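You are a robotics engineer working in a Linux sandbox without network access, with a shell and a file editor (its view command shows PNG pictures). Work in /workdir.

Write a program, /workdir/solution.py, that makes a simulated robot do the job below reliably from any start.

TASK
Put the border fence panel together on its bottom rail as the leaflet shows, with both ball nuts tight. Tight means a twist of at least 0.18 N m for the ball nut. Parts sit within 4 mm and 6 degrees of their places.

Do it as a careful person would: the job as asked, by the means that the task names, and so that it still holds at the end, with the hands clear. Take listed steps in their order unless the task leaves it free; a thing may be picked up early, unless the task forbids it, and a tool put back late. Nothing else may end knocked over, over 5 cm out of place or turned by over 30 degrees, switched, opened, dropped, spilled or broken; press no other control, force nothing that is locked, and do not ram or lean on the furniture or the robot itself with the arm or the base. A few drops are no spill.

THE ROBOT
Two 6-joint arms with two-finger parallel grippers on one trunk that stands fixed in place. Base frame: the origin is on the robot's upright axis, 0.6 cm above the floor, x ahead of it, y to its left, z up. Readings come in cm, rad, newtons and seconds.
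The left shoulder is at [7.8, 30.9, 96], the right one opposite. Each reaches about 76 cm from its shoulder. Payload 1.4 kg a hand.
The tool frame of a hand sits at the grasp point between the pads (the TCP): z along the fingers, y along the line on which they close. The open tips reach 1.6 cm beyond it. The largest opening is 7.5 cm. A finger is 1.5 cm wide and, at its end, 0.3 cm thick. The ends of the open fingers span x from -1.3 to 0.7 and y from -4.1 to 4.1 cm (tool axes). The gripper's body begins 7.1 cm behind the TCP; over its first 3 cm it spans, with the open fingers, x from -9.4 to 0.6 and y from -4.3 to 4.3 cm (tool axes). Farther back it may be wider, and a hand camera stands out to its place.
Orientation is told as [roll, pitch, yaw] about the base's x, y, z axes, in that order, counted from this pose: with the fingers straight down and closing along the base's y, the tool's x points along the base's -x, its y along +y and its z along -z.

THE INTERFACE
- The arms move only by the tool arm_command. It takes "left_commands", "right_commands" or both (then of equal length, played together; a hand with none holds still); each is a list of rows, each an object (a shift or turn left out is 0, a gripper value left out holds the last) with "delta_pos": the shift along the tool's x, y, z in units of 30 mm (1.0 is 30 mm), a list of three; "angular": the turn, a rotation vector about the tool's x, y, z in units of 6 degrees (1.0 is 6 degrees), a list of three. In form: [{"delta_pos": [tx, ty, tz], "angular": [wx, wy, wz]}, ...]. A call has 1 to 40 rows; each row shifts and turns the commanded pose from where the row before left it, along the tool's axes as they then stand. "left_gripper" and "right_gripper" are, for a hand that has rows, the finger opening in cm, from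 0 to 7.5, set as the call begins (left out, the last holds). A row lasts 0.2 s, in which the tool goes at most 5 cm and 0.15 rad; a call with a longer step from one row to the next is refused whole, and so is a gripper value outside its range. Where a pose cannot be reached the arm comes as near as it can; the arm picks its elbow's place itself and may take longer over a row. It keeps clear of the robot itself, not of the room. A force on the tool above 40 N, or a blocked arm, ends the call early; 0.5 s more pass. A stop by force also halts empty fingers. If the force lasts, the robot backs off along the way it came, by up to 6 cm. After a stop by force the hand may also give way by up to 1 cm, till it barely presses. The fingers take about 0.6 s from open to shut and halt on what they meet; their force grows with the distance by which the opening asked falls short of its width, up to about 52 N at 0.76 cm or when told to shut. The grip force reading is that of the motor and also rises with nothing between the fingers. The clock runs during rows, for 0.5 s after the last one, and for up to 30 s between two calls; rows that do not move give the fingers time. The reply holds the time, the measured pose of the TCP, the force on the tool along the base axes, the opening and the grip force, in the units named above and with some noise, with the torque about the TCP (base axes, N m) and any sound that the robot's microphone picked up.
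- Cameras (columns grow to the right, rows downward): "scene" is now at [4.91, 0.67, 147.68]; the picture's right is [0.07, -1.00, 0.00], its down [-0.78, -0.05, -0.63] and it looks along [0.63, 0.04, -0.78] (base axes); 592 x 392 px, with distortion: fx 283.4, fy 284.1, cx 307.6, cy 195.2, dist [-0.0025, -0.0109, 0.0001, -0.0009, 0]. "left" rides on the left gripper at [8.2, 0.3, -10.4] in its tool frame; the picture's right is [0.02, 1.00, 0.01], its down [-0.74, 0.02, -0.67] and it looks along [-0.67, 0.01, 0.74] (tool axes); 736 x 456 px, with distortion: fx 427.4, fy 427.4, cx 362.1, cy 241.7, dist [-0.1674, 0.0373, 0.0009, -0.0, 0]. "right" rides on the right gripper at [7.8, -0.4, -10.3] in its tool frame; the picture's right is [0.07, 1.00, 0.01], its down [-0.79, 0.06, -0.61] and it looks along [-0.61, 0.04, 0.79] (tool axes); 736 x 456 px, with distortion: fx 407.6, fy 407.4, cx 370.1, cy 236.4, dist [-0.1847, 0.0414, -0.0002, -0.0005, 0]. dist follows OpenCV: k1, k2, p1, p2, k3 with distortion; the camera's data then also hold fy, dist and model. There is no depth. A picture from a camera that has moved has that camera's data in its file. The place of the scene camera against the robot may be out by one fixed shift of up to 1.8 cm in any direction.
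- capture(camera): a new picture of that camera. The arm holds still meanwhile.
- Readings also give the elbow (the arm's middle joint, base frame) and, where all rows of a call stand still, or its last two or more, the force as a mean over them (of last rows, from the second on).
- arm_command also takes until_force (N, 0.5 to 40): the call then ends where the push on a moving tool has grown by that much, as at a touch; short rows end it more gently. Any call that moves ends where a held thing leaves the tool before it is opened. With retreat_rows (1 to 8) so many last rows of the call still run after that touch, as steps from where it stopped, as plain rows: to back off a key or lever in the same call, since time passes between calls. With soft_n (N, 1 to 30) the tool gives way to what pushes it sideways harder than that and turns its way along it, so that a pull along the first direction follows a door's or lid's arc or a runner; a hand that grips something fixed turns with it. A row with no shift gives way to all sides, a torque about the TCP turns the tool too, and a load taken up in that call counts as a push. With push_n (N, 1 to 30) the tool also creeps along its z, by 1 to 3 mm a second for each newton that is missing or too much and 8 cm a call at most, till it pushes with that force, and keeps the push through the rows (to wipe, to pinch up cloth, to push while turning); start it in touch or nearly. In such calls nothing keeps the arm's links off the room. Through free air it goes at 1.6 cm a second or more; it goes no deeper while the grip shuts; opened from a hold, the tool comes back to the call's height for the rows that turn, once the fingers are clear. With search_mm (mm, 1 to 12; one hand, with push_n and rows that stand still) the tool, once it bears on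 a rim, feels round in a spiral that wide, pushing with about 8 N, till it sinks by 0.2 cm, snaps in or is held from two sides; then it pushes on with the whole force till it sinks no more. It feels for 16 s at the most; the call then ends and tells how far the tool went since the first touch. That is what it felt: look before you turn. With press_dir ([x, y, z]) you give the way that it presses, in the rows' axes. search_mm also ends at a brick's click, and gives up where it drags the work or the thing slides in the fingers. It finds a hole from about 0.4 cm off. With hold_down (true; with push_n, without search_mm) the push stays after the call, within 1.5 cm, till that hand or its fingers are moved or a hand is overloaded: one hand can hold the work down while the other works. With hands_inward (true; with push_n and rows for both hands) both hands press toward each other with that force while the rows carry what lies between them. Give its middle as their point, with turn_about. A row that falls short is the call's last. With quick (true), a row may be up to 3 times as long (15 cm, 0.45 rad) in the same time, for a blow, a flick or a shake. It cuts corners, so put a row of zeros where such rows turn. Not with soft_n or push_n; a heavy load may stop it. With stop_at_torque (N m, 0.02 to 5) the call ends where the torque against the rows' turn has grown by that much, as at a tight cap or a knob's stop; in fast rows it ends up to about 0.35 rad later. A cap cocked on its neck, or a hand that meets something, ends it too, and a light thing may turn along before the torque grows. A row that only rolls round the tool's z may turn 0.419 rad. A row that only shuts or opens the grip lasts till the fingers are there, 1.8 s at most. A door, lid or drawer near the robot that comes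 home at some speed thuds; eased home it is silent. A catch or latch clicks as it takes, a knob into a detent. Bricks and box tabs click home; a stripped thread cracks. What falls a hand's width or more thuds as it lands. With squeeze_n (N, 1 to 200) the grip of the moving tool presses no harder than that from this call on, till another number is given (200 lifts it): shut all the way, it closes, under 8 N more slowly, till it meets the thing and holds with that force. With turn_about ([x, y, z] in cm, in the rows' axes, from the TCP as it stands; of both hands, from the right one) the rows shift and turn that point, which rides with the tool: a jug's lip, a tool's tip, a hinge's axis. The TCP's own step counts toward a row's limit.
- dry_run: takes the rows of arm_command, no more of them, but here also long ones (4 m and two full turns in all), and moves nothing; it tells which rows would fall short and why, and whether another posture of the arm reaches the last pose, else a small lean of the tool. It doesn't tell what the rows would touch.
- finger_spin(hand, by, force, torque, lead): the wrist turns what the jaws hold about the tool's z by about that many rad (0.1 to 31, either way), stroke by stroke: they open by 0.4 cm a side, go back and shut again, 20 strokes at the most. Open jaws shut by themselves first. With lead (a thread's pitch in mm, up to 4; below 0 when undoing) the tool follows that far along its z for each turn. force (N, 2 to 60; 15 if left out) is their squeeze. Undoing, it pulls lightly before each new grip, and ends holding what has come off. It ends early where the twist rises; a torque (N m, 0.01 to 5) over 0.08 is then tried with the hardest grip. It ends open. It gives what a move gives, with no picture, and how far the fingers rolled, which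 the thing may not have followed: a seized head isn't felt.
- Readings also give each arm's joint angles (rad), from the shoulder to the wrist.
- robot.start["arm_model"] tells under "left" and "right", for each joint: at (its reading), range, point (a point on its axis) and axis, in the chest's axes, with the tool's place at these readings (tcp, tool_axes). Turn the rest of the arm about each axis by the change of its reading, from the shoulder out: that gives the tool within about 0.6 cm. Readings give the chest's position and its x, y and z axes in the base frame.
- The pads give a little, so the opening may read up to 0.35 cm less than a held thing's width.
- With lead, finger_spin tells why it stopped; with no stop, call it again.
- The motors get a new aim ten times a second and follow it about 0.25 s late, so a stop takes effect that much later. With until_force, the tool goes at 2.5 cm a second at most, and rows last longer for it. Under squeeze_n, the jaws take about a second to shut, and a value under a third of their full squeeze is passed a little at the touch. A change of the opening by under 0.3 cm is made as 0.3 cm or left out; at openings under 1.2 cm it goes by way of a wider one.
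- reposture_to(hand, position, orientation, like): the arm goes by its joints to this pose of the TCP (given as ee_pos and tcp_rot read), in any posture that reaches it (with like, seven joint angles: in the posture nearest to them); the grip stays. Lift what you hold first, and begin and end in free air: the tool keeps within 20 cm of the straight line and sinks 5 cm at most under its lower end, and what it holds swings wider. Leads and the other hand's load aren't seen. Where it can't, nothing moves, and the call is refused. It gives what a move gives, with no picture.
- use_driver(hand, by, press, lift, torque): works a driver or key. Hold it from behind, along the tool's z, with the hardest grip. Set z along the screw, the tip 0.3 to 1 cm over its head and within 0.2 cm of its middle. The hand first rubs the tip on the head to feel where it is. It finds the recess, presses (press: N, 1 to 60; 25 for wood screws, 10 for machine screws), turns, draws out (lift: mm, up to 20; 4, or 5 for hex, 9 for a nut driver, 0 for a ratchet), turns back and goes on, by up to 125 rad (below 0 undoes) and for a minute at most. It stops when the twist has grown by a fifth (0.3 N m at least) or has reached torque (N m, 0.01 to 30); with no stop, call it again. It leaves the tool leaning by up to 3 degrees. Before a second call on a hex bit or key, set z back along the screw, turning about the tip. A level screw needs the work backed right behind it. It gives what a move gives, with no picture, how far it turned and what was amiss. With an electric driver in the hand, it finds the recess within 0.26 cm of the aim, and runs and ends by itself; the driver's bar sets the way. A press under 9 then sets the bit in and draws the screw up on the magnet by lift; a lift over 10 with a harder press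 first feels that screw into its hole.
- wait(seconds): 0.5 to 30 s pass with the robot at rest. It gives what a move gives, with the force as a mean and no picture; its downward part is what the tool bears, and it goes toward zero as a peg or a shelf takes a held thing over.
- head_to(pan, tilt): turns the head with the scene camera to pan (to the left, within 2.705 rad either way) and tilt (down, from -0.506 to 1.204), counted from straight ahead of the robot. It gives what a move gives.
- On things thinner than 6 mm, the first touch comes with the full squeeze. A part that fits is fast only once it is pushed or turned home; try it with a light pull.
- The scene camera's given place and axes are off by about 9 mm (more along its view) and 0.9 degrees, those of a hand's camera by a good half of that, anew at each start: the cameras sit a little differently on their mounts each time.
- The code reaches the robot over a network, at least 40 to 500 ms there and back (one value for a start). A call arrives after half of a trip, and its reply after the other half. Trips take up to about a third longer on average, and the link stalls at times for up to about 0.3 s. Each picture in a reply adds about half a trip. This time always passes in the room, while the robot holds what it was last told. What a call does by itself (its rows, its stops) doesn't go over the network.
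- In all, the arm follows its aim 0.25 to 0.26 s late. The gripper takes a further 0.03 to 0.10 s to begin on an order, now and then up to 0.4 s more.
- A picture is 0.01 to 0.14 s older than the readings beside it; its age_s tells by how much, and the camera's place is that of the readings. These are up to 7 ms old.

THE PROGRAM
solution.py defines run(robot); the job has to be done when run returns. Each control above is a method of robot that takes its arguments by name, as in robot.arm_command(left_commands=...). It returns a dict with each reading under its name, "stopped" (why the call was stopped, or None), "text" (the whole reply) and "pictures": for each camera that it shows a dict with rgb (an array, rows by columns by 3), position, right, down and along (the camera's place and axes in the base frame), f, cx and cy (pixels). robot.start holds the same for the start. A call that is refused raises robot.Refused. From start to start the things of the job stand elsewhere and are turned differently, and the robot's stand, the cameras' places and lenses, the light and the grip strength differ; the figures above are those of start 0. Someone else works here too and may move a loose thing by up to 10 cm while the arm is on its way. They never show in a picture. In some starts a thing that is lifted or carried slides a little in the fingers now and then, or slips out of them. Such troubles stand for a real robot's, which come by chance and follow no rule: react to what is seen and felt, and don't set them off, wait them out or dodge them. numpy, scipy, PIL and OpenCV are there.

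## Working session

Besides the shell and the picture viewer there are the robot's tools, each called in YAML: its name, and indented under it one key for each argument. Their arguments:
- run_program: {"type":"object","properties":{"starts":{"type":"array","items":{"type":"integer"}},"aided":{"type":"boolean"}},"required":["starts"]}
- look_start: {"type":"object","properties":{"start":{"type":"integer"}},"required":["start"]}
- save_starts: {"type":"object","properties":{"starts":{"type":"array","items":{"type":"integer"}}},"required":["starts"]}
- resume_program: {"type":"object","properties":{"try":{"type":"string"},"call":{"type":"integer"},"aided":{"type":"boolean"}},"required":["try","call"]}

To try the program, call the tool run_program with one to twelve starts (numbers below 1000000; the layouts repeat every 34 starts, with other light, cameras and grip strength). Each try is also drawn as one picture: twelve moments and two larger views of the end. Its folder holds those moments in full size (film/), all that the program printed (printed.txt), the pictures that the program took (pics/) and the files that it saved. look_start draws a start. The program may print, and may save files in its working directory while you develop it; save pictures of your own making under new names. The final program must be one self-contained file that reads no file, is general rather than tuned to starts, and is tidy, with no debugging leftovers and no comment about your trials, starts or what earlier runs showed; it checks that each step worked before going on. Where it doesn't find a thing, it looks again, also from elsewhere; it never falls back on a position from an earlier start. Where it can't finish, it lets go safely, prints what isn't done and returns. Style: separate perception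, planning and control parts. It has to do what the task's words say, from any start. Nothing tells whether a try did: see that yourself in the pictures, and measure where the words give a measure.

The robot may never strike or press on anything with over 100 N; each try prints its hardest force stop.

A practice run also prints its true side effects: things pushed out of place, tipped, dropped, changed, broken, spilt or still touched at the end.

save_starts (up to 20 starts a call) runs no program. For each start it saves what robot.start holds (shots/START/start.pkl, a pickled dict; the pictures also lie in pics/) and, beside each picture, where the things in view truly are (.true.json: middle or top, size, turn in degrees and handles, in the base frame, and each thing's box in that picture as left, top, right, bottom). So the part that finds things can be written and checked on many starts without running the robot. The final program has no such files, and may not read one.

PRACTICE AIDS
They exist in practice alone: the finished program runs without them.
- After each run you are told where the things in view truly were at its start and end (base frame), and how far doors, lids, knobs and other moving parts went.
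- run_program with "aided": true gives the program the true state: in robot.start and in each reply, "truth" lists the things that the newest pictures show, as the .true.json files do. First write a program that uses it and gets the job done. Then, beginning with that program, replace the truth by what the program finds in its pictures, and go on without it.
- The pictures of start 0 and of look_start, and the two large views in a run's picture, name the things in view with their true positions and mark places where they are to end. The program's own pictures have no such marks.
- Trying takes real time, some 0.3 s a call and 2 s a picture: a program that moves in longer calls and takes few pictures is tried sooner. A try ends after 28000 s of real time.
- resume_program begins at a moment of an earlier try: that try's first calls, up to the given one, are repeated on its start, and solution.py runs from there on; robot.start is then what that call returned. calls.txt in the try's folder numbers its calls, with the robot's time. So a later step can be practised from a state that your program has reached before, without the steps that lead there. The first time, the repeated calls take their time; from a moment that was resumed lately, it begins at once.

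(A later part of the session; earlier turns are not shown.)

```bash
cd /workdir/dev; cat src/65_eyes.py src/70_skills.py; cat e7.py; cat hooks.py
```

```text
# A nut's ball fits fairly well wherever its neck points.
LEAST_MERITS = {NUT: 0.64, BOTTOM_RAIL: 0.62}


class Eyes:
    """Takes pictures and brings what they show into the world."""

    def __init__(self, robot, world, driver):
        self.robot, self.world, self.driver = robot, world, driver
        self.puzzled_arm = None

    def capture(self, name):
        return Picture(self.robot.capture(camera=name)["pictures"][name])

    def glance(self, arm, *things):
        """Measures these things with a hand's camera, and heeds nothing else."""
        self.driver.rest(arm)
        picture = self.capture(arm.name)
        for thing in things:
            self.world.measure(picture, arm.camera, thing, 0.62)

    def look(self, arm, *wanted):
        """Measures the wanted things, and the near ones, with a hand's camera.

        Tells for each whether it was seen, or None if it was out of view.
        """
        self.driver.rest(arm)
        world, picture, fits, seen = self.world, self.capture(arm.name), {}, {}
        near = [part for part in world.parts if norm(part.centre - arm.camera.pose[:3, 3]) < CLOSE_VIEW
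                and part.certainty and part.kind not in (LEAFLET, BOARD)]
        for thing in dict.fromkeys([world.rail, *wanted, *near]):
            least = LEAST_MERITS.get(thing.kind, 0.5) if thing in wanted else 0.68
            fit = world.measure(picture, arm.camera, thing, least, thing in wanted)
            if thing in world.of_kind(BOTTOM_RAIL, RACK) and fit and fit.merit < 0.6 and fit.shown > 0.3:
                if self.follow_fixtures(self.capture("scene")):
                    fit = world.measure(picture, arm.camera, thing, least)
                if thing is world.rail and fit and fit.merit < 0.45:
                    self.puzzled_arm = arm
                    raise Setback("the bottom rail is not to be seen where it was")
            fits[thing], seen[thing] = fit, fit and bool(fit.merit >= least)
            if seen[thing] and thing.is_held and thing.kind in BARS:
                self.follow_slide(picture, arm.camera, thing)
        doubtful = []
        for part in near:
            fit = fits[part]
            if fit and part.kind in LOOSE_KINDS and not part.is_held and fit.shown > 0.55:
                if fit.merit > 0.68:
                    part.note_sighting(arm.camera)
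                elif part.certainty == SEEN:
                    part.certainty, seen[part] = SUSPECT, False
                elif not seen[part] and part in wanted and part.kind is NUT and part.is_loose:
                    part.certainty, world.clue = SUSPECT, part.centre
                    part.setbacks += 1
                elif not seen[part] and not part.is_locked:
                    doubtful.append(part)
        if doubtful or world.unsure or world.missing(*LOOSE_KINDS):
            finder = Finder(world, picture, arm.camera, [part for part in world.unsure if not seen.get(part)])
            finder.trace_boards(0.8)
            self.drop_gone(finder, doubtful)
            finder.find_parts()
        return seen

    def follow_slide(self, picture, camera, bar):
        """A bar that has slid down in the fingers still fits along its sides; only its foot tells."""
        slide = self.world.slide_of(picture, camera, bar)
        if slide > 0.45:
            bar.correct([0, 0, -slide, 0, 0, 0])
            bar.loosen([0.1, 0.1, 0.4, 0.005, 0.005, 0.02])
            self.world.measure(picture, camera, bar)

    def drop_gone(self, finder, doubtful):
        for part in doubtful:
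            if finder.is_gone(part):
                self.world.lose(part)

    def follow_fixtures(self, scene):
        """Tells whether someone has moved the bottom rail or a board, and notes where to."""
        world, moves = self.world, [0]
        for fixture in world.of_kind(BOTTOM_RAIL, RACK, BOARD):
            fit, before = world.match(scene, world.head, fixture), fixture.centre
            if fit and fit.merit < (0.7 if fixture is world.rail else 0.55 * (fit.shown > 0.6)):
                riders = [part for part in world.parts if part.parent is fixture]
                Finder(world, scene, world.head, [fixture, *riders]).find_again(fixture)
                moves.append(norm(fixture.centre - before))
        return max(moves) > 0.3

    def overview(self):
        """Looks over the whole bench with the head's camera, for what has been moved or is not yet found."""
        world, scene = self.world, self.capture("scene")
        if world.head is None:
            world.head = Frame(world, scene.told_pose, [1.1, 1.1, 1.3, 0.01, 0.01, 0.01])
        self.follow_fixtures(scene)
        finder = Finder(world, scene, world.head)
        finder.find_fixtures()
        if not world.missing(*FIXTURES):
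            fits = {part: world.match(scene, world.head, part) for part in world.parts if part.is_loose and part.certainty}
            self.drop_gone(finder, [part for part, fit in fits.items() if not fit or fit.merit < 0.5])
            finder.find_parts()
        return scene


# =============================================================================
# Control: skills
# =============================================================================

PARKED = np.array([0.9, -0.45, 0.15, 1.1, 0, 0])
ROUGH = (0.25, 0.25, 0.3, 0.03, 0.03, 0.03)
GRASPING = (0.13, 0.13, 0.13, 0.02, 0.02, 0.03)
MATING = (0.1, 0.1, 0.35, 0.02, 0.02, 0.035)
PLACING = (0.07, 0.07, 0.12, 0.03, 0.03, 0.025)
SLIP = (0.12, 0.01, 0.12, 0.004, 0.03, 0.004)
SETTLING = (0.1, 0.1, 0.2, 0.02, 0.02, 0.03)
NUDGE = (0.15, 0.15, 0.003, 0.0003, 0.0003, 0.01)
FULL_SQUEEZE, NUT_SQUEEZE = 200, 40
FIRM_TWIST = 0.28


def parked(arm):
    return PARKED * (SIDES[arm.name], 1, 1, 1, 1, 1)


def first_in_reach(arm, tools):
    """The index of the first of these poses that leaves the joints some room, or else of that which leaves most."""
    return arm.joint_room(arm.solve(tools)).clip(max=0.05).argmax()


class Hands:
    """What the two arms can do with a part."""

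    def __init__(self, world, driver, eyes):
        self.world, self.driver, self.eyes = world, driver, eyes

    def park(self, arm):
        if np.abs(parked(arm) - arm.joints).max() > 0.05:
            self.driver.travel(arm, parked(arm))

    def go(self, arm, joints, opening=None):
        """Travels to the joint angles, sending the other arm away if that is in the way."""
        other = self.world.other(arm)
        if np.isfinite(joints).all():
            (centres, radii), (others, sizes) = arm.spheres(joints, arm.opening), other.spheres(other.joints, other.opening)
            if (cdist(centres, others) - radii[:, None] - sizes).min() < 9:
                self.park(other)
        try:
            self.driver.travel(arm, joints, opening)
        except Setback:
            self.park(other)
            self.driver.travel(arm, joints, opening)

    def go_to_any(self, arm, views):
        """Takes the hand, wide open unless it holds something, to the first of the view points that it can get to."""
        for joints in views[:3]:
            with contextlib.suppress(Setback):
                self.driver.travel(arm, joints, None if arm.load else FULL_OPENING)
                return True
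        return False

    def inspect(self, part, arm, anew=False):
        """Looks at a part, from new view points if asked or if need be. Tells whether it is where it is thought to be."""
        for looker in (None, arm, self.world.other(arm))[anew:]:
            if not looker or self.go_to_any(looker, views_of_part(self.world, looker, part, (18, 34))):
                if self.eyes.look(looker or arm, part)[part]:
                    return True
            if part not in self.world.parts:
                return False
        self.world.lose(part)
        return False

    def has_load(self, arm):
        width = arm.load.kind.width * self.world.size
        return 0.6 * width < arm.opening < 1.45 * width

    def check_grip(self, arm):
        if not self.has_load(arm):
            raise Setback(f"the {arm.load.kind.name} is not in the fingers")
        if arm.opening < arm.load.clamped_at - 0.12:
            self.world.clamp(arm, arm.load)

    def is_known(self, part, arm):
        """Whether earlier views and the things round a part tell well enough where it is from the hand."""
        return part in self.world.parts and np.trace(self.world.doubt(part, arm, part.centre)) < 0.25 ** 2

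    def reach_for(self, arm, part, hold, opening):
        """Brings the open fingers round a part."""
        driver = self.driver
        for _ in range(3):
            expected = part.centre
            self.go(arm, arm.solve(standoff(part.kind, part.pose @ hold)), opening)
            seen = self.eyes.look(arm, part)[part]
            if not (seen or seen is None and self.is_known(part, arm)):
                if part in self.world.parts:
                    self.inspect(part, arm)
                raise Setback(f"the {part.kind.name} is not to be seen where it was")
            if norm(part.centre - expected) < 0.8:
                break
        grasp = part.pose @ hold
        driver.settle(arm, standoff(part.kind, grasp), arm.pose[:3, 3], ROUGH, 3)
        driver.glide(arm, grasp)
        if driver.settle(arm, grasp, apply(arm.pose, (0, 0, 1)), GRASPING, 4) > 5:
            driver.glide(arm, standoff(part.kind, grasp))
            part.upset(0.5)
            raise Setback(f"the fingers do not get round the {part.kind.name}")

    def pick(self, move):
        arm, part, driver = move.arm, move.part, self.driver
        self.reach_for(arm, part, move.hold, move.opening)
        source = Station(part.pose, lift_of(part.kind))
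        driver.grip(arm, 0, squeeze_n=FULL_SQUEEZE)
        driver.relax(arm)
        self.world.seize(arm, part)
        self.check_grip(arm)
        if not self.lift(arm, source.rise):
            self.let_go(arm, source, move.opening)
            raise Setback(f"the {part.kind.name} does not come up")
        self.check_grip(arm)
        part.loosen(SLIP, arm.pose)
        if not self.recognise_load(arm):
            driver.glide(arm, source.pose @ move.hold, 0.25, free=False, until_force=14)
            self.let_go(arm, source, move.opening)
            self.inspect(part, arm, anew=True)
            raise Setback(f"the {part.kind.name} does not sit in the fingers as it should")

    def recognise_load(self, arm):
        """Tells whether the hand's own camera, or else the other's, sees the load about where it is thought to be."""
        part, helper = arm.load, self.world.other(arm)
        seen = self.eyes.look(arm, part)[part]
        if seen is False and self.go_to_any(helper, views_of_part(self.world, helper, part, (18, 40))):
            return self.eyes.look(helper, part)[part]
        return seen is not False

    def lift(self, arm, rise):
        """Raises the load, by stages if it comes out of a hole in which it may jam. Tells whether it came."""
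        start, heights = arm.pose, [rise]
        if arm.load.kind in BARS:
            rises = rise + np.array([2.4, 1.2, 0])
            heights = [1.8, rises[first_in_reach(arm, shift(z=rises) @ start)]]
        for height in heights:
            self.driver.glide(arm, shift(z=height) @ start, free=height >= rise)
            if arm.pose[2, 3] - start[2, 3] < 0.85 * height - 1.1:
                self.driver.glide(arm, start, free=False)
                return False
        return True

    def shove(self, move):
        """Slides a part along the bench, with the fingertips behind it."""
        arm, part, driver = move.arm, move.part, self.driver
        run = np.r_[(move.target.pose - part.pose)[:2, 3], 0]
        self.reach_for(arm, part, move.hold, move.opening)
        if norm(part.point() + run - move.target.pose[:3, 3]) > 1:
            raise Setback(f"the {part.kind.name} has been moved")
        end = shift(*run) @ part.pose @ move.hold
        reaches = np.arange(-norm(run), 2 * RAKE_GAP + 0.3, 0.35)
        tools = shift(*np.outer(unit(run), np.r_[reaches[0], reaches]) - 0.3 * UP[:, None]) @ end
        driver.press(arm, tools, apply(arm.pose, (0, 0, FINGERTIP)), -1.5 * UP)
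        part.local = inverse(part.parent.pose) @ shift(*run) @ part.pose
        part.upset(0.8)
        driver.glide(arm, end)
        driver.glide(arm, standoff(part.kind, end))
        if not self.inspect(part, arm):
            raise Setback(f"the {part.kind.name} did not come along")

    def aim(self, mates, axes, height):
        """The tool pose that holds the carried part, with these axes against the rail, so high above where it mates."""
        part = mates[0].part
        place = pose((self.world.rail.pose @ axes)[:3, :3])
        points, targets = np.array([mate.point for mate in mates]), np.array([mate.there for mate in mates])
        if len(mates) > 1:
            run = targets[-1] - targets[0]
            place = turn(Z, wrap(np.arctan2(run[1], run[0]) - heading(place), np.pi)) @ place
        place[:3, 3] = targets.mean(axis=0) + height * UP - apply(place, points.mean(axis=0) * self.world.size)
        return place @ inverse(part.local)

    def confirm(self, arm, mates, limit):
        """Looks at the mates, with the other hand too if need be, till their gaps are well known."""
        things = dict.fromkeys([mate.base for mate in mates] + [arm.load])
        helper, watcher = self.world.other(arm), arm
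        self.eyes.look(arm, *things)
        if self.world.has_close_view(helper, mates[0].here + 0.5 * UP, [arm.load]):
            watcher = helper
            self.eyes.look(helper, *things)
        for _ in range(1 + len(mates)):
            worst = max(mates, key=lambda mate: mate.doubt)
            if worst.doubt < limit or not self.go_to_any(helper, views_of_mate(self.world, helper, worst)):
                break
            watcher = helper
            self.eyes.look(helper, *things)
        return watcher, things

    def engage(self, arm, mates, axes):
        """Lowers the load till its mates have entered each other."""
        driver, part = self.driver, arm.load
        span = max(abs(mate.point[0]) for mate in mates)
        tolerances = np.minimum(MATING, (1, 1, 1, 1, 1, 0.12 / (span + 1)))
        is_watched, (entry, play) = part.kind not in BARS, (0.1, 0.45) if part.kind is NUT else (0.4, 0.9)

        def middle():
            return np.mean([mate.here for mate in mates], axis=0)

        def is_in():
            self.check_grip(arm)
            if is_watched:
                part.loosen(SLIP, arm.pose)
                self.eyes.look(watcher, *things)
            gaps = np.array([mate.here - mate.there for mate in mates])
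            log('   depth', *gaps, (arm.command - arm.joints - driver.trails[arm].lead(arm.joints, 0)) * 1e3)
            return gaps[:, Z].max() < -entry and norm(gaps[:, :2]).max() < play

        for attempt in range(4):
            if attempt or is_watched or mates[0].doubt > 0.13:
                driver.glide(arm, self.aim(mates, axes, 0.9))
< truncated lines 313-345 >
...loosen(NUDGE)
        self.driver.glide(arm, standoff(part.kind, arm.pose), 1.0)

    def bring(self, arm, tool):
        self.go(arm, arm.solve(tool))
        self.check_grip(arm)
        arm.load.loosen(SLIP, arm.pose)

    def set_down(self, arm, station):
        driver, part = self.driver, arm.load

        def tool(height):
            return shift(z=height) @ station.pose @ inverse(part.local)

        self.bring(arm, tool(station.rise))
        self.eyes.look(arm, part)
        driver.glide(arm, tool(0.6))
        driver.settle(arm, tool(0.5), part.centre, (0.4, 0.4, 0.25, 0.02, 0.02, 0.08), 4)
        driver.press(arm, tool(np.linspace(0.4, -0.1, 5)), part.centre, -0.5 * UP)

    def give_up_load(self, arm):
        """Puts the load aside or, if there is no room for that, lowers it onto whatever is below."""
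        move = MovePlanner(self.world, arm.load).plan([])
        if move:
            self.set_down(arm, move.target)
        else:
            way = arm.solve(shift(z=-np.arange(0, arm.load.centre[Z] - self.world.bench, 0.5)) @ arm.pose)
            self.driver.follow(arm, way[np.logical_and.accumulate(arm.joint_room(way) > -0.02)], free=False, until_force=8)
        self.let_go(arm, Station(arm.load.pose, 0), 0)

    def hover_over_hole(self, arm, mates, axes):
        """Holds a shoe just over its hole."""
        for _ in range(3):
            self.driver.glide(arm, self.aim(mates, axes, 0.8))
            self.confirm(arm, mates, 0.08)
            if self.driver.settle(arm, self.aim(mates, axes, 0.15), mates[0].here, PLACING) < 2.5:
                return
            arm.load.upset(0.5)
            arm.upset(0.5)
        raise Setback("the picket shoe does not come over its hole")

    def fit(self, arm, station):
        """Takes the load to its seat."""
        driver, part, seat = self.driver, arm.load, station.seat
        stages = stages_of(self.world, part, seat, station.pose)
        axes = inverse(self.world.rail.pose) @ station.pose
        heights = (4.0, 3.3) * (part.kind in BARS) + (2.5, 2.1, 1.7, 1.3)
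        approaches = np.array([self.aim(stages[0], axes, height) for height in heights])
        self.bring(arm, approaches[first_in_reach(arm, approaches)])
        part.haunts.append(station.pose)
        if seat.kind in BARS:
            self.confirm(arm, stages[0], 0.1)
        if seat.kind is SHOE:
            self.hover_over_hole(arm, stages[0], axes)
            return
        for mates in stages:
            self.engage(arm, mates, axes)
        if seat.kind is NUT:
            self.park(self.world.other(arm))
            driver.press(arm, swung(arm.pose, part.point(), UP, FIRST_TURNS), part.point(), -2 * UP)
        else:
            depth = self.world.on_rail(seat.x, seat.z)[2, 3] - mates[0].there[2]
            driver.glide(arm, self.aim(mates, axes, depth - 0.3), 0.4, free=False)

    def put(self, move):
        arm, part, seat = move.arm, move.part, move.target.seat
        if seat:
            self.fit(arm, move.target)
        else:
            self.set_down(arm, move.target)
        self.check_grip(arm)
        self.let_go(arm, move.target, move.opening)
        if not self.inspect(part, arm):
            raise Setback(f"the {part.kind.name} is not where it was put")
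        log('PUT', part.kind.name, seat and (seat.x, round(seat.misfit(part), 2)), rel_truth(part))
        if seat and seat.misfit(part) > 1 and self.inspect(part, self.world.other(arm), anew=True) and seat.misfit(part) > 1:
            part.seat = None
            raise Setback(f"the {part.kind.name} does not sit right")

    def turn_nut(self, nut, stroke, sense):
        """Makes one stroke, clockwise for a sense of 1, which ends early if the nut stands firm.
        Gives the twist (N m) that it met at the end."""
        driver, arm, turned = self.driver, stroke.arm, 0
        way = arm.solve(shift(*nut.point(z=BALL_HEIGHT)) @ stroke.tools[::sense])
        way = way[arm.joint_room(way) > 0]
        if len(way) < 3 or not driver.follow(arm, way[norm(way - arm.joints).argmin()::-1]):
            raise Setback("the hand cannot swing round the ball nut")
        driver.grip(arm, 0, squeeze_n=NUT_SQUEEZE)
        for piece in np.array_split(way, len(way) // 7 + 1 if nut.seat.height_of(nut) < 0.35 else 1):
            is_holding = arm.opening > 0.8 * NUT.width * nut.size and driver.follow(arm, piece, free=False)
            if not is_holding or sense * arm.moment[Z] > FIRM_TWIST + 0.1:
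                break
            turned += STROKE_STEP * len(piece)
        strained = arm.moment[Z]
        driver.grip(arm, STROKE_OPENING)
        nut.correct([0, 0, -sense * THREAD_LEAD * turned, 0, 0, 0])
        nut.loosen([0.05, 0.05, 0.05, 0.01, 0.01, 0])
        log('   stroke %.2f' % turned, strained, arm.moment[Z], 'h %.2f' % nut.seat.height_of(nut), rel_truth(nut))
        return sense * (strained - arm.moment[Z])

    def tighten(self, nut):
        """Runs a nut down its stud till it stands firm twice, with a twist well over the one asked for."""
        stroke, firm = plan_stroke(self.world, nut), 0
        if not stroke:
            raise Setback("no hand can turn the ball nut")
        arm, heights = stroke.arm, [nut.seat.height_of(nut)]
        per_round = int(20 / (STROKE_STEP * len(stroke.tools))) + 1
        self.park(self.world.other(arm))
        self.reach_for(arm, nut, inverse(nut.pose) @ shift(*nut.point(z=BALL_HEIGHT)) @ stroke.entry, STROKE_OPENING)
        while firm < 2 and (len(heights) <= per_round or heights[-1] < heights[-1 - per_round] - 0.1):
            firm = (firm + 1) * (self.turn_nut(nut, stroke, 1) > FIRM_TWIST)
            self.eyes.glance(arm, self.world.rail, *self.world.of_kind(TOP_RAIL), nut)
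            heights.append(nut.seat.height_of(nut))
        nut.is_tight = firm == 2 and heights[-1] < 0.3
        if firm == 2 and not nut.is_tight:
            for _ in heights:
                self.turn_nut(nut, stroke, -1)
            nut.seat = None
        self.leave_nut(arm, nut, stroke)
        if not nut.is_tight:
            self.inspect(nut, arm)
            raise Setback("the ball nut does not come tight")

    def leave_nut(self, arm, nut, stroke):
        ball = shift(*nut.point(z=BALL_HEIGHT))
        way = arm.solve(ball @ stroke.tools)
        first, last = (np.nanargmin(norm(way - joints)) for joints in (arm.joints, arm.solve(ball @ stroke.entry)))
        self.driver.follow(arm, way[np.linspace(first, last, abs(first - last) + 1).astype(int)])
        self.driver.glide(arm, standoff(NUT, arm.pose), 1.0)
import traceback
def run(robot):
    robot=Spy(robot);stop=ARGS[0];most=int(ARGS[1])
    if len(ARGS)>2:
        j=restore('/workdir/runs/'+[a for a in ARGS[2].split(',') if 'start%d/'%start_no() in a][0]);H.world=j.world
        for k,v in dict(part=None,bound_for=(),idle_steps=0).items(): j.__dict__.setdefault(k,v)
        j.setbacks=0
        if len(ARGS)>3: exec(ARGS[3],dict(globals(),j=j,w=j.world))
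    else:
        j=Job(robot);H.world=j.world
        if not any(j.attempt(j.prepare) for _ in range(3)): return
        H.world=j.world;checkpoint(j,'prepared')
        if start_no()%34<22: log('AUDIT',audit(j.world,saved_truth(start_no()%34)))
    w=j.world
    try:
      while not (open_seats(w) and stop in open_seats(w)[0].kind.name) and j.setbacks<most and j.idle_steps<3 and j.attempt(j.step) is not False:
        checkpoint(j,'')
      checkpoint(j,'end')
      j.stand_clear()
      if stop=='none': j.report()
    except Exception: log(traceback.format_exc())
    flush_overlay()
# dev hooks: logging, overlays, checkpoints. Exec'd inside the solution's namespace.
import pickle,time,os,copy
np.set_printoptions(precision=2,suppress=True,linewidth=200)
exec(open('/workdir/dev/draw.py').read());exec(open('/workdir/dev/lay.py').read())
class H: calls=0;t=0;n=0;truth=[];labels={};world=None;shot=None;verbose=False;t0=time.time();pic=None;cam=None;reply=None
def log(*a):
    if '/runs/' not in os.getcwd(): return print(*a)
    with open('log.txt','a') as f: print('[%d %.0f]'%(H.calls,H.t),*a,file=f)
ALLK={k.name:k for k in list(globals().values()) if isinstance(k,Kind)}
ALLS=[s for st in LEAFLET_STEPS for s in st]
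class Pk(pickle.Pickler):
    def persistent_id(s,o):
        if isinstance(o,Kind): return o.name
        if isinstance(o,Spy): return '@robot'
        if isinstance(o,Seat): return ALLS.index(o)
        if isinstance(o,Picture): return ('@pic',o.meta)
class Upk(pickle.Unpickler):
    def persistent_load(s,i):
        if isinstance(i,int): return ALLS[i]
        if isinstance(i,tuple): m=dict(i[1]);m['rgb']=np.zeros(m['shape'],np.uint8);return Picture(m)
        return getattr(H,'robot',None) if i=='@robot' else ALLK[i]
def dump(o,f):
    with open(f,'wb') as h: Pk(h).dump(o)
def migrate(w):
    for a in w.arms.values():
        if len(a.errors)==5:
            at=a.slot.start+24;C=np.insert(np.insert(w.covariance,[at]*6,0,0),[at]*6,0,1);C[at:at+6,at:at+6]=np.eye(6)*.03**2;w.covariance=C;a.errors=np.insert(a.errors,4,0,0)
            for m in w.members:
                if m.slot.start>a.slot.start: m.slot=slice(m.slot.start+6,m.slot.stop+6)
            a.slot=slice(a.slot.start,a.slot.stop+6)
def undump(f):
    o=Upk(open(f,'rb')).load();w=o.get('world') if isinstance(o,dict) else getattr(o[0],'world',None) if isinstance(o,tuple) else None
    if w: migrate(w)
    return o
_pi=Picture.__init__
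def _pinit(s,shot): _pi(s,shot);s.meta={k:v for k,v in shot.items() if k!='rgb'};s.meta['shape']=shot['rgb'].shape
Picture.__init__=_pinit
def flush_overlay():
    if H.pic is not None and H.world is not None:
        im=overlay(H.world,H.pic,H.cam,labels=H.labels,zoom=1 if H.pic.rgb.shape[1]>700 else 2)
        cv2.imwrite('p%03d_%d%s.jpg'%(H.n-1,H.calls,H.name[0]),im,[1,92])
        inn=''
        if H.name!='scene' and H.world.rail and getattr(H,'rel',None) is not None: inn='d%.2f/%.2f'%(norm((inverse(H.world.rail.pose)@H.world.arms[H.name].pose)[:3,3]-H.rel[0]),H.rel[1])
        log('pic',H.n-1,H.name,inn,' '.join('%s%s:%s'%('' if v[0] else '!',k.kind.name.replace('picket ','').replace('bud ','').replace('ball ','').replace('end ','')[:2] if hasattr(k,'kind') else 'hand',v[1]) for k,v in H.labels.items() if k in H.world.members))
    H.pic=None;H.labels={}
class Spy:
    def __init__(s,r): s.r=r;s.start=r.start;s.Refused=r.Refused;H.robot=s;H.truth=r.start.get('truth') or []
    def __getattr__(s,name):
        def f(**kw):
            flush_overlay();H.calls+=1
            try: r=getattr(s.r,name)(**kw)
            except s.Refused as e: log('REFUSED',e);raise
            H.t=r.get('time',H.t);H.reply=r
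            if r.get('truth'): H.truth=r['truth']
            if name=='capture':
                sh=r['pictures'][kw['camera']];H.name=kw['camera'];os.makedirs('raw',exist_ok=True);H.rel=None
                if H.name!='scene' and H.world and H.world.rail: a=H.world.arms[H.name];H.rel=(inverse(H.world.rail.pose)@a.pose)[:3,3],np.trace(H.world.doubt(a,H.world.rail,a.pose[:3,3]))**.5
                dump(dict(meta={k:v for k,v in sh.items() if k!='rgb'},png=cv2.imencode('.jpg',sh['rgb'],[1,97,cv2.IMWRITE_JPEG_SAMPLING_FACTOR,cv2.IMWRITE_JPEG_SAMPLING_FACTOR_444])[1],world=H.world,truth=H.truth,cam=kw['camera']),'raw/%03d.pkl'%H.n);H.n+=1
            else:
                extra=[l for l in r['text'].split('head pan')[-1].split('\n')[1:] if l.strip() and not l.strip().startswith(('truth','stops so'))]
                extra+=[l for l in r['text'].split('\n') if 'out of reach' in l]
                if r.get('stopped') or extra: log('!!',name,r.get('stopped'),' | '.join(extra)[:400])
            return r
        return f
_m=World.match
def _match(s,picture,camera,thing,*a,**k):
    f=_m(s,picture,camera,thing,*a,**k);H.pic,H.cam,H.world=picture,camera,s
    if f: H.labels[thing]=(False,'%.2f/%.0f'%(f.support,f.surprise));f.thing=thing
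    return f
World.match=_match
_a=World.accept
def _accept(s,f): _a(s,f);H.labels[f.thing]=(True,'%.2f/%.0f'%(f.support,f.surprise))
World.accept=_accept
_s=Driver.settle
def _settle(s,arm,tool,point,tol,*a,**k):
    c=H.calls;rid=apply(inverse(arm.pose),point);e0=apply(tool,rid)-point;r=_s(s,arm,tool,point,tol,*a,**k)
    log('   settle',H.calls-c,'%.2f'%r,e0,'->',apply(tool,rid)-apply(arm.pose,rid),'F',arm.force);return r
Driver.settle=_settle
_p=Driver.play
def _play(s,arm,*a,**k):
    r=_p(s,arm,*a,**k)
    with open('joints.txt','a') as f: print(H.calls,'%.1f'%H.t,arm.name,arm.load.kind.name.replace(' ','_') if arm.load else '-',arm.opening,*['%.4f'%x for x in np.r_[arm.joints,arm.command-arm.joints,s.trails[arm].ways,arm.force,arm.moment]],file=f)
    return r
Driver.play=_play
def true_of(part):
    c=[t for t in H.truth if t['name']==part.kind.name]
    return min(c,key=lambda t:norm(np.array(t['centre'])-part.centre),default=None)
def rel_truth(part):
    t,r=true_of(part),true_of(part.world.rail)
    if not t or not r: return 'no truth'
    yaw=wrap(r['yaw']*DEG+QUARTER,np.pi)-QUARTER;R=shift(*r['centre'][:2],r['foot_top_z'][0])@turn(Z,yaw);k=r['size'][0]/32
    return 'true %s yaw %.0f tilt %s | believed %s yaw %.1f lean %.1f'%(apply(inverse(R),t['centre'])/k,wrap(t['yaw']*DEG-yaw,QUARTER)/DEG,t['tilt'],apply(inverse(part.world.rail.pose),part.centre)/part.world.size,wrap(heading(part.pose)-heading(part.world.rail.pose),QUARTER)/DEG,lean(part.pose)/DEG)
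def checkpoint(obj,tag):
    flush_overlay();dump((obj,H.calls,H.n),'ck_%d.pkl'%H.calls);log('CHECKPOINT',tag,'real %.0fs'%(time.time()-H.t0))
def restore(f):
    obj,H.calls,H.n=undump(f)
    for p in obj.world.parts:
        if p.seat: p.seat=next(s for s in ALLS if s.kind is p.kind and s.x==p.seat.x)
    obj.may_skip=getattr(obj,"may_skip",False);obj.world.has_seen_pickets=True;return obj

def audit(w,tr):
    r=[t for t in tr if t['name']=='bottom rail'][0];yaw=wrap(r['yaw']*DEG+QUARTER,np.pi)-QUARTER
    T=shift(*r['centre'][:2],r['foot_top_z'][0])@turn(Z,yaw)@inverse(w.rail.pose);out=[];used=set();worst=0
    for t in tr:
        p=min(w.of_kind(BOTTOM_RAIL,*LOOSE_KINDS),key=lambda p:norm(apply(T,p.centre)-t['centre']));dd=norm(apply(T,p.centre)-t['centre'])
        if dd>2: out.append('MISS %s %s'%(t['name'],np.round(t['centre'][:2])));continue
        used.add(p);worst=max(worst,dd);dy=wrap(heading(T@p.pose)-t['yaw']*DEG,p.kind.period)/DEG
        if p.kind.name!=t['name']: out.append('%s as %s'%(t['name'],p.kind.name+'?'*(2-p.certainty)))
        elif abs(lean(p.pose)/DEG-t['tilt'])>6 or abs(dy)>8 or p.certainty<2: out.append('%s%s lean %.0f/%s dyaw %.0f'%(t['name'],'?'*(2-p.certainty),lean(p.pose)/DEG,t['tilt'],dy))
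    out+=['+%s%s%s %.0f'%(p.kind.name.split()[-1],'?'*(2-p.certainty),p.centre[:2].round(),lean(p.pose)/DEG) for p in w.parts if p not in used and p.kind not in FIXTURES]
    return 'k %.3f/%.3f worst %.1f; '%(w.size,r['size'][0]/32,worst)+'; '.join(out)
def start_no(): return int(os.getcwd().split('start')[-1].split('_')[0])
```

```bash
cd /workdir/dev; cat src/53_order.py src/55_views.py src/60_driver.py
```

```text
# =============================================================================
# Planning: what to do next
# =============================================================================

MOST_SETBACKS = 7


def open_seats(world):
    taken = [part.seat for part in world.parts]
    return [seat for step in LEAFLET_STEPS for seat in step if seat not in taken]


def slack_nuts(world):
    return [nut for nut in world.of_kind(NUT) if nut.seat and not nut.is_tight]


def is_ready(world, seat):
    """Whether all is in place that cannot be fitted after this seat is filled."""
    waiting = open_seats(world)
    if seat.kind is POST:
        return not any(other.kind is SHOE and abs(other.x - seat.x) < 6 for other in waiting)
    if seat.kind in (SHOE, *BARS):
        return seat is next(other for other in waiting if other.x == seat.x)
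    return waiting[0].kind is seat.kind


def plan_for(world, seats, parts):
    """The best move of one of the parts toward one of the seats."""
    planners = [MovePlanner(world, part) for part in parts if any(part.kind is seat.kind for seat in seats)]
    for direct_only, seat in itertools.product((True, False), seats):
        move = cheapest(planner.plan(seat.stations(world), direct_only) for planner in planners if planner.kind is seat.kind)
        if move and (move.cost < EASY_MOVE or not direct_only):
            move.seats = seats
            return move
    return None


def ready_steps(world):
    """The leaflet's steps, each cut down to the seats that can be filled now."""
    steps = [[seat for seat in step if seat in open_seats(world) and is_ready(world, seat)] for step in LEAFLET_STEPS]
    return [seats for seats in steps if seats]


def seat_or_put_aside(world, seats, part):
    return plan_for(world, seats, [part]) or MovePlanner(world, part).plan([])


def clear_the_way(world, wanted, loose, cost):
    """A move that puts aside something which keeps the hands from a wanted part, or makes its move cost so much."""
    for part in wanted if cost > HARD_GRASP else []:
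        hindered = min(MovePlanner(world, part).grasp_cost, cost)
        near = [other for other in loose if other.kind not in (part.kind, PLAIN, TWISTED) and hindered > HARD_GRASP - 1
                and norm((other.centre - part.centre)[:2]) < (35 if other.kind is POST else 18)]
        for blockers in [*itertools.combinations(near, 1), *itertools.combinations(near, 2)][:8]:
            planner = MovePlanner(world, part, blockers)
            if planner.grasp_cost < hindered - 2.5 or (np.isinf(hindered) and planner.by_shoving()):
                move = cheapest(MovePlanner(world, blocker).plan([]) for blocker in blockers)
                if move:
                    return move
    return None


def bring_forward(world, loose):
    """A move that rescues a small part which the panel is going to shut in."""
    panel = [seat for seat in open_seats(world) if seat.kind not in SMALL_KINDS]
    gone = [part for part in loose if part.kind not in SMALL_KINDS]
    for part in loose:
        if part.kind in (NUT, FINIAL) and part.setbacks < MOST_SETBACKS / 2:
            later = MovePlanner(world, part, gone, panel).grasp_cost
            if later > EASY_MOVE and later > MovePlanner(world, part, gone).grasp_cost + 1 or later == np.inf:
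                move = MovePlanner(world, part).plan([])
                if move:
                    return move
    return None


def move_for_step(world, seats, loose):
    wanted = [part for part in loose if any(part.kind is seat.kind for seat in seats)]
    move = plan_for(world, seats, wanted)
    return clear_the_way(world, wanted, loose, move.cost if move else np.inf) or move


def next_move(world, may_skip):
    """The next move for an empty hand, or None. A later step of the leaflet is taken up only if skipping is allowed."""
    loose = [part for part in world.parts if part.is_loose and part.certainty == SURE and part.setbacks < MOST_SETBACKS]
    steps = ready_steps(world)
    move = cheapest(seat_or_put_aside(world, steps[0], part) for part in loose if world.is_on_panel(part.centre))
    for seats in steps[:None if may_skip else 1]:
        move = move or (seats[0].kind in BARS and bring_forward(world, loose)) or move_for_step(world, seats, loose)
    return move


# =============================================================================
# Planning: where to look from
# =============================================================================

@dataclass
class Mate:
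    """A point on a carried part, and the point on another part that it has to meet."""
    part: Part
    point: tuple
    base: Part
    base_point: tuple

    @property
    def here(self):
        return self.part.point(*self.point)

    @property
    def there(self):
        return self.base.point(*self.base_point)

    @property
    def doubt(self):
        """How ill known the sideways gap between the two points is."""
        covariance = self.part.world.doubt(self.part, self.base, self.here)
        return np.sqrt(np.linalg.eigvalsh(covariance[:2, :2])[-1])


def stages_of(world, part, seat, place):
    """The groups of mates that a part meets, one after the other, on its way down to this pose."""
    def tops(*kinds):
        bases = [base for base in world.of_kind(*kinds) if base.seat and (seat.kind is TOP_RAIL or base.seat.x == seat.x)]
        return [Mate(part, (round(place[:3, 0] @ world.rail.pose[:3, 0]) * (base.seat.x - seat.x), 0, 0),
                     base, (0, 0, base.shape.extent[2])) for base in bases]

    into_rail = [Mate(part, (0, 0, 0), world.rail, (seat.x, 0, RAIL_TOP))]
    stages = {SHOE: [into_rail], PLAIN: [tops(SHOE), into_rail], TWISTED: [tops(SHOE), into_rail], POST: [into_rail],
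              TOP_RAIL: [tops(TWISTED), tops(PLAIN), tops(POST)], NUT: [tops(POST)], FINIAL: [tops(PLAIN, TWISTED)]}
    return [mates for mates in stages[seat.kind] if mates]


def view_points(world, arm, target, distances, count=40, bearing=None):
    """Free joint angles, the handiest first, at which the arm's camera looks past its fingers at a point."""
    random, tries, room = np.random.default_rng(), 6000, Room(world, arm)
    if world.other(arm).load:
        room.add_arm(world.other(arm), lowered=5)
    rays = unit(np.c_[random.uniform(-0.55, 0.55, tries), random.uniform(-0.36, -0.05, tries), np.ones(tries)])
    in_camera = rays * random.uniform(*distances, (tries, 1))
    fingers = Screen([(inverse(arm.camera.local), hand_shape(FULL_OPENING).slabs, 1.0)])
    in_tool = apply(arm.camera.local, in_camera[~fingers.hides(in_camera)])
    yaws, tilts, rolls = random.uniform((-2.6, -0.5, -0.3), (2.6, 1.3, 0.3), (len(in_tool), 3)).T
    tools = shift(*target) @ tool_axes(yaws, tilts) @ turn(Z, rolls) @ shift(*-in_tool.T)
    joints, to_eyes = arm.solve(tools), (tools @ arm.camera.local)[:, :3, 3] - target
    usable = (arm.joint_room(joints) > 0.08) & (np.abs(joints[:, 4]) < 1.15)
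    if bearing is not None:
        usable &= bearing(unit(to_eyes))
    usable[usable] = room.gaps(tools[usable, :3, 3], 3.0) > TRAVEL_MARGIN
    usable[usable] = ~world.screen(shift(*target), None, [arm, *world.parts]).hides(to_eyes[usable])
    joints = joints[usable][:5 * count]
    if len(joints):
        joints = joints[room.ease(joints, FULL_OPENING, travelling=True) > 1.05][:count]
    return joints[np.argsort(norm((joints - arm.joints) * JOINT_LEVERS))]


def sight(world, arm, joints, part, about):
    """Information that a picture would give on a part's twist, in world axes about a point."""
    eye = arm.links(joints)[6] @ arm.camera.local
    seen = inverse(eye) @ part.pose
    information = OutlineFitter(arm.lens, part.shape, seen, world.size, np.eye(7),
                                world.screen(eye, arm, [part])).promise()
    information = np.linalg.solve(np.eye(6) + information @ fit_floor(seen, part.shape)[:6, :6], information)
    carry = adjoint(inverse(part.pose) @ shift(*about))
    return carry.T @ information @ carry


def views_of_mate(world, arm, mate):
    """Joint angles from which a picture tells much about a mate's gap, the best first."""
    rows = adjoint(shift(*-mate.here) @ mate.part.pose) @ world.relative_rows(mate.part, mate.base)
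    known = np.linalg.inv(rows @ world.covariance @ rows.T + np.diag(np.square([0.05] * 3 + [0.001] * 3)))
    steady = np.diag(1 / np.square([0.2] * 3 + [0.004] * 3))

    def drawback(joints):
        of_part, of_base = (sight(world, arm, joints, each, mate.here) for each in (mate.part, mate.base))
        gained = of_part - of_part @ np.linalg.solve(of_part + of_base + steady, of_part)
        doubt = np.sqrt(np.trace(np.linalg.inv(known + gained)[:2, :2]))
        return doubt * (1 + 0.002 * norm((joints - arm.joints) * JOINT_LEVERS))

    target = (mate.here + mate.there) / 2
    return sorted(view_points(world, arm, target, (16, 40), bearing=lambda way: way[:, 2] > 0.15), key=drawback)


def views_of_part(world, arm, part, distances, bearing=None):
    """Joint angles from which the arm's camera sees a part, the best first."""

    def drawback(joints):
        seen = np.trace(sight(world, arm, joints, part, part.centre)[:3, :3])
        return -np.sqrt(seen) / (1 + 0.004 * norm((joints - arm.joints) * JOINT_LEVERS))

    return sorted(view_points(world, arm, part.centre, distances, 20, bearing), key=drawback)


class Search:
    """Chooses views that show the suspects, and the spots of the bench that no hand has looked at.
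    Beside the rack's empty holes a picket may stand, hidden from the head; such spots count only if seen up to its top."""

    def __init__(self, world, scene, clue=None):
        self.world, self.spots = world, bench_grid(world, 2.5) + UP
        self.spots = self.spots[world.inside_bench(self.spots) > 1]
        self.spots = self.spots[Room(world, None, world.suspects, False).gaps(self.spots + 0.5 * UP, 1.2, 1) > 0]
        self.weights = np.where(world.in_view(scene, world.head.pose, None, self.spots), 0.05, 1.0)
        middle, reach = (world.rail.centre, 40) if clue is None else (clue, 18)
        self.weights *= np.exp(-0.5 * (norm((self.spots - middle)[:, :2]) / reach) ** 2)
        self.weights *= apply(inverse(world.rail.pose), self.spots)[:, 1] < 28
        row = [world.of_kind(RACK)[0].point(x, RACK_DEPTH + y, 6) for x in RACK_PICKETS for y in (-3, 3)]
        self.is_tall = np.arange(len(self.spots) + len(row)) >= len(self.spots)
        self.spots, self.weights = np.r_[self.spots, row], np.r_[self.weights, [15.0] * len(row)]
        self.urgency = {}

    def _shown(self, arm, eye):
        feet, tops = (self.world.in_view(arm.lens, eye, arm, self.spots + np.outer(self.is_tall, UP * up)) for up in (0, 16))
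        return feet & tops & (norm(self.spots - eye[:3, 3]) < CLOSE_VIEW - 3)

    def _merit(self, arm, joints):
        world, eye = self.world, arm.links(joints)[6] @ arm.camera.local
        merit = self.weights @ self._shown(arm, eye)
        for part, urgency in self.urgency.items():
            way = eye[:3, 3] - part.centre
            nearness = np.clip((CLOSE_VIEW - norm(way)) / 10, 0, 1)
            if nearness and (part.certainty == SUSPECT or unit(way) @ part.first_bearing < NEW_SIDE - 0.01):
                merit += urgency * nearness * world.share_in_view(arm.lens, eye, arm, part) ** 3
        return merit / (1 + 0.002 * norm((joints - arm.joints) * JOINT_LEVERS))

    def next_views(self):
        """An arm and its view points, the best first, for the place that is most in need of a look."""
        self.urgency = {part: self.urgency.get(part, 30.0) for part in self.world.unsure}
        self.weights[self.is_tall] *= self.world.missing(PLAIN, TWISTED) > 0
        for picket in self.world.of_kind(PLAIN, TWISTED):
            self.weights[self.is_tall & (norm((self.spots - picket.centre)[:, :2]) < 4.5)] *= picket.certainty < SURE
        nearby = cdist(self.spots, self.spots) < 8
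        best = (nearby @ self.weights).argmax()
        suspect = max(self.urgency, key=self.urgency.get, default=None)
        target = suspect.centre if suspect and self.urgency[suspect] > nearby[best] @ self.weights else self.spots[best]
        arm = self.world.nearest_arm(target)
        views = view_points(self.world, arm, target, (20, 38), 30, lambda way: way[:, 2] > 0.45)
        views = sorted(views, key=lambda joints: -self._merit(arm, joints))
        self.weights[norm(self.spots - target) < 8] *= 0.5
        for part in self.urgency:
            self.urgency[part] *= 0.5 if norm(part.centre - target) < 1 else 1
        return arm, views

    def note_view(self, arm):
        self.weights[self._shown(arm, arm.camera.pose)] *= 0.15


# =============================================================================
# Control: moving the arms
# =============================================================================

ROW_SHIFT, ROW_TURN, MOST_ROWS = 3.0, 6 * DEG, 40
FRICTION = np.array([0.005, 0.0045, 0.003, 0.005, 0.0075, 0.007])
FRICTION_UNDER_LOAD = np.array([0, 0.001, 0.0014, 0.003, 0.003, 0])
SMALLEST_STEP = np.array([0.0025, 0.004, 0.005, 0.006, 0.007, 0.006])
STEP_NOISE = np.array([0.0012, 0.002, 0.0025, 0.0025, 0.0022, 0.0022])
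TRAIL_NOISE = np.array([0.002, 0.004, 0.006, 0.004, 0.003, 0.003])
COMPLIANCE = 1 / np.array([80, 80, 80, 10, 10, 10])
JOINT_SETS = np.array(list(itertools.product((0, 1), repeat=6)))[1:]


class Setback(Exception):
    """A step did not work out; it may be tried again."""


def row_lengths(way):
    """The steps between joint angles, as shares of what one row can do."""
    rows = inverse(forward(way[:-1])) @ forward(way[1:])
    return np.maximum(norm(rows[:, :3, 3]) / 4, Rotation.from_matrix(rows[:, :3, :3]).magnitude() / 0.15)


class Trail:
    """Learns how far each joint rests behind its command, by friction and by a load. What is left
    over shows that the robot's commanded pose has drifted from the one reckoned here."""

    def __init__(self, arm):
        self.arm = arm
        self.gains = np.ones((6, 2))
        self.covariance = np.tile(np.diag(np.square([0.4, 0.3, 0.004])), (6, 1, 1))
        self.ways = np.zeros(6)

    def terms(self, joints, ways):
        borne, load = np.zeros(6), self.arm.load
        if load:
            links = link_frames(joints)
            centre = apply(links[6] @ load.local, load.shape.centre)
            borne = joint_twists(links, shift(*centre))[2] * 0.0981 * load.kind.mass * load.world.size ** 3
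        friction = FRICTION + FRICTION_UNDER_LOAD * np.abs(gravity_torques(joints) - borne)
        return np.c_[ways * friction, borne * COMPLIANCE]

    def lead(self, joints, ways):
        return (self.terms(joints, ways) * self.gains).sum(axis=1)

    def learn(self, moved):
        arm = self.arm
        terms = np.c_[self.terms(arm.joints, self.ways), np.ones(6)] * moved[:, None]
        cross = np.einsum("jab,jb->ja", self.covariance, terms)
        variance = (cross * terms).sum(axis=1) + TRAIL_NOISE ** 2
        miss = (arm.command - arm.joints - self.lead(arm.joints, self.ways)) / np.sqrt(variance)
        change = cross * (miss.clip(-3, 3) / np.sqrt(variance))[:, None]
        self.gains, arm.command = (self.gains + change[:, :2]).clip(0.3, 3.0), arm.command - change[:, 2]
        self.covariance -= cross[:, :, None] * cross[:, None] / variance[:, None, None]
        self.covariance += np.diag(np.square([0.03, 0.02, 0]))

    def admit_drift(self, spread):
        self.covariance[:, 2, 2] += spread ** 2


class Driver:
    """Turns wished poses into rows for the robot, and keeps the arms' readings fresh."""

    def __init__(self, robot, world):
        self.robot, self.world = robot, world
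        self.trails = {arm: Trail(arm) for arm in world.arms.values()}
        self.is_still = True

    def call(self, name, **arguments):
        try:
            reply = getattr(self.robot, name)(**arguments)
        except self.robot.Refused as refusal:
            raise Setback(f"{name} was refused: {refusal}") from refusal
        for arm in self.world.arms.values():
            arm.read(reply)
        return reply

    def play(self, arm, commands, opening=None, **options):
        """Plays joint commands, one to a row as far as a row goes. Tells whether all were carried out."""
        way = np.vstack([arm.command, commands])
        commands = [command for start, stop, length in zip(way, way[1:], row_lengths(way))
                    for command in np.linspace(start, stop, int(length / 0.97) + 2)[1:]]
        for first in range(0, len(commands), MOST_ROWS):
            some = commands[first:first + MOST_ROWS]
            tools = forward(np.vstack([arm.command, some]))
            steps = [to_twist(step) for step in inverse(tools[:-1]) @ tools[1:]]
            options[f"{arm.name}_commands"] = [
                {"delta_pos": (step[:3] / ROW_SHIFT).tolist(), "angular": (step[3:] / ROW_TURN).tolist()}
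                for step in steps]
            if opening is not None:
                options[f"{arm.name}_gripper"] = float(np.clip(opening, 0, FULL_OPENING))
            reply = self.call("arm_command", **options)
            self.is_still, arm.command = np.abs(some[-1] - arm.command).max() < 0.06, np.array(some[-1])
            self.trails[arm].admit_drift(0.0003 * np.sqrt(len(some)) + 0.001 * (opening is not None))
            if reply["stopped"] or "out of reach" in reply["text"]:
                arm.command = arm.joints
                self.trails[arm].admit_drift(0.01)
                return False
        return True

    def follow(self, arm, way, opening=None, free=True, strain=0.0, **options):
        """Leads the joints along a way, with commands that run ahead by what they trail and by the strain."""
        trail, at, commands = self.trails[arm], arm.joints, []
        turned_at = at
        for joints in way:
            moves = np.abs(joints - at) > 0.3 * SMALLEST_STEP
            ways = np.where(moves, np.sign(joints - at), trail.ways)
            turned_at = np.where(ways != trail.ways, at, turned_at)
            trail.ways, at = ways, np.where(moves, joints, at)
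            commands.append(joints + trail.lead(joints, ways))
        done = self.play(arm, np.add(commands, strain), opening, **options)
        if done and free:
            trail.learn((arm.joints - turned_at) * trail.ways > 0.003)
        return done

    def travel(self, arm, goal, opening=None):
        """Goes to the joint angles by a free path."""
        path = plan_path(self.world, arm, goal) if np.isfinite(goal).all() else None
        if path is None:
            raise Setback(f"the {arm.name} arm finds no way")
        way = []
        for start, stop in zip(path, path[1:]):
            for count in itertools.count(2):
                steps = np.minimum(np.minimum(np.arange(count) + 1, np.arange(count)[::-1] + 0.4) / 2.5, 1)
                leg = start + np.r_[0, np.cumsum(steps)][:, None] / steps.sum() * (stop - start)
                if row_lengths(leg).max() < 0.85:
                    break
            way += list(leg[1:])
        if not self.follow(arm, way, opening):
            raise Setback(f"the {arm.name} arm was stopped on its way")

    def glide(self, arm, tool, step=0.7, **options):
        """Goes straight to a tool pose."""
        twist = to_twist(inverse(arm.pose) @ tool)
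        count = int(max(norm(twist[:3]) / step, norm(twist[3:]) / 0.06)) + 2
        way = arm.solve(np.array([between(arm.pose, tool, share) for share in np.linspace(0, 1, count + 1)]))
        if arm.joint_room(way).min() < -0.02:
            raise Setback(f"the {arm.name} arm cannot reach that far")
        way += (arm.joints - way[0]) * np.linspace(1, 0, count + 1)[:, None]
        return self.follow(arm, way[1:], **options)

    def settle(self, arm, tool, point, tolerances, tries=8, free=True):
        """Nudges the joints till the tool has the pose, judged in world axes at a point riding on it.

        A joint that sticks moves only by jumps, so each nudge uses the set of
        joints that is likely to leave the least error.
        """
        trail, riding = self.trails[arm], apply(inverse(arm.pose), point)
        boost = np.zeros(6)
        if norm(apply(tool, riding) - point) > 0.8 or norm(to_twist(inverse(arm.pose) @ tool)[3:]) > 0.08:
            self.glide(arm, tool, free=free)
        for attempt in range(tries + 1):
            now = arm.pose
            miss = np.r_[apply(tool, riding) - apply(now, riding), to_twist(tool @ inverse(now))[3:]] / tolerances
            if norm(miss) < 1 + 0.07 * attempt or attempt == tries:
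                return norm(miss)
            twists = joint_twists(arm.links(arm.joints), shift(*apply(now, riding))) / np.array(tolerances)[:, None]
            chosen = twists * JOINT_SETS[:, None]
            steps = np.linalg.pinv(chosen) @ miss * JOINT_SETS
            steps = np.sign(steps) * np.clip(np.abs(steps), SMALLEST_STEP, 0.03)
            step = steps[np.argmin(norm(miss - steps @ twists.T) ** 2 + ((chosen * STEP_NOISE) ** 2).sum(axis=(1, 2)))]
            boost *= np.sign(step) == trail.ways
            trail.ways, before = np.where(step != 0, np.sign(step), trail.ways), arm.joints
            resting = np.clip(arm.command - before, trail.lead(before, -0.8), trail.lead(before, 0.8))
            command = before + np.where(step != 0, step + trail.lead(before, trail.ways) + boost * trail.ways, resting)
            self.play(arm, [(arm.command + command) / 2, command] if norm(step) > 0.02 else [command])
            moved = (arm.joints - before) * np.sign(step) > 0.0015
            boost = np.where(moved, 0, np.minimum(boost + 0.4 * np.abs(step), 0.015))
            if free:
                trail.learn(moved)

    def press(self, arm, tools, point, forces):
        """Goes through the tool poses while a point that rides on the tool pushes with these forces (N)."""
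        riding, way = apply(inverse(arm.pose), point), arm.solve(tools)
        if arm.joint_room(way).min() < -0.02:
            raise Setback(f"the {arm.name} arm cannot reach that far")
        levers = np.array([joint_twists(arm.links(joints), shift(*apply(tool, riding)))[:3] / 100
                           for joints, tool in zip(way, tools)])
        torques = (levers * np.broadcast_to(forces, (len(way), 3))[..., None]).sum(axis=1)
        self.follow(arm, way, free=False, strain=torques * COMPLIANCE)

    def relax(self, arm):
        """Stops pushing and bearing: the hand gives way to what it holds."""
        for _ in range(3):
            friction = self.trails[arm].lead(arm.joints, 1) - self.trails[arm].lead(arm.joints, 0)
            if (np.abs(arm.command - arm.joints) < 0.008 + friction).all():
                break
            self.play(arm, [(arm.command + arm.joints) / 2, arm.joints])

    def rest(self, arm):
        """After a long move the joints creep on for a moment."""
        if not self.is_still:
            self.play(arm, [arm.command])

    def grip(self, arm, opening, **options):
        """Sets the fingers and waits till they are at rest."""
        self.play(arm, [arm.command], opening, **options)
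        for _ in range(3):
            before = arm.opening
            if opening and abs(before - opening) < 0.3:
                break
            self.play(arm, [arm.command])
            if abs(arm.opening - before) < 0.03:
                break
```

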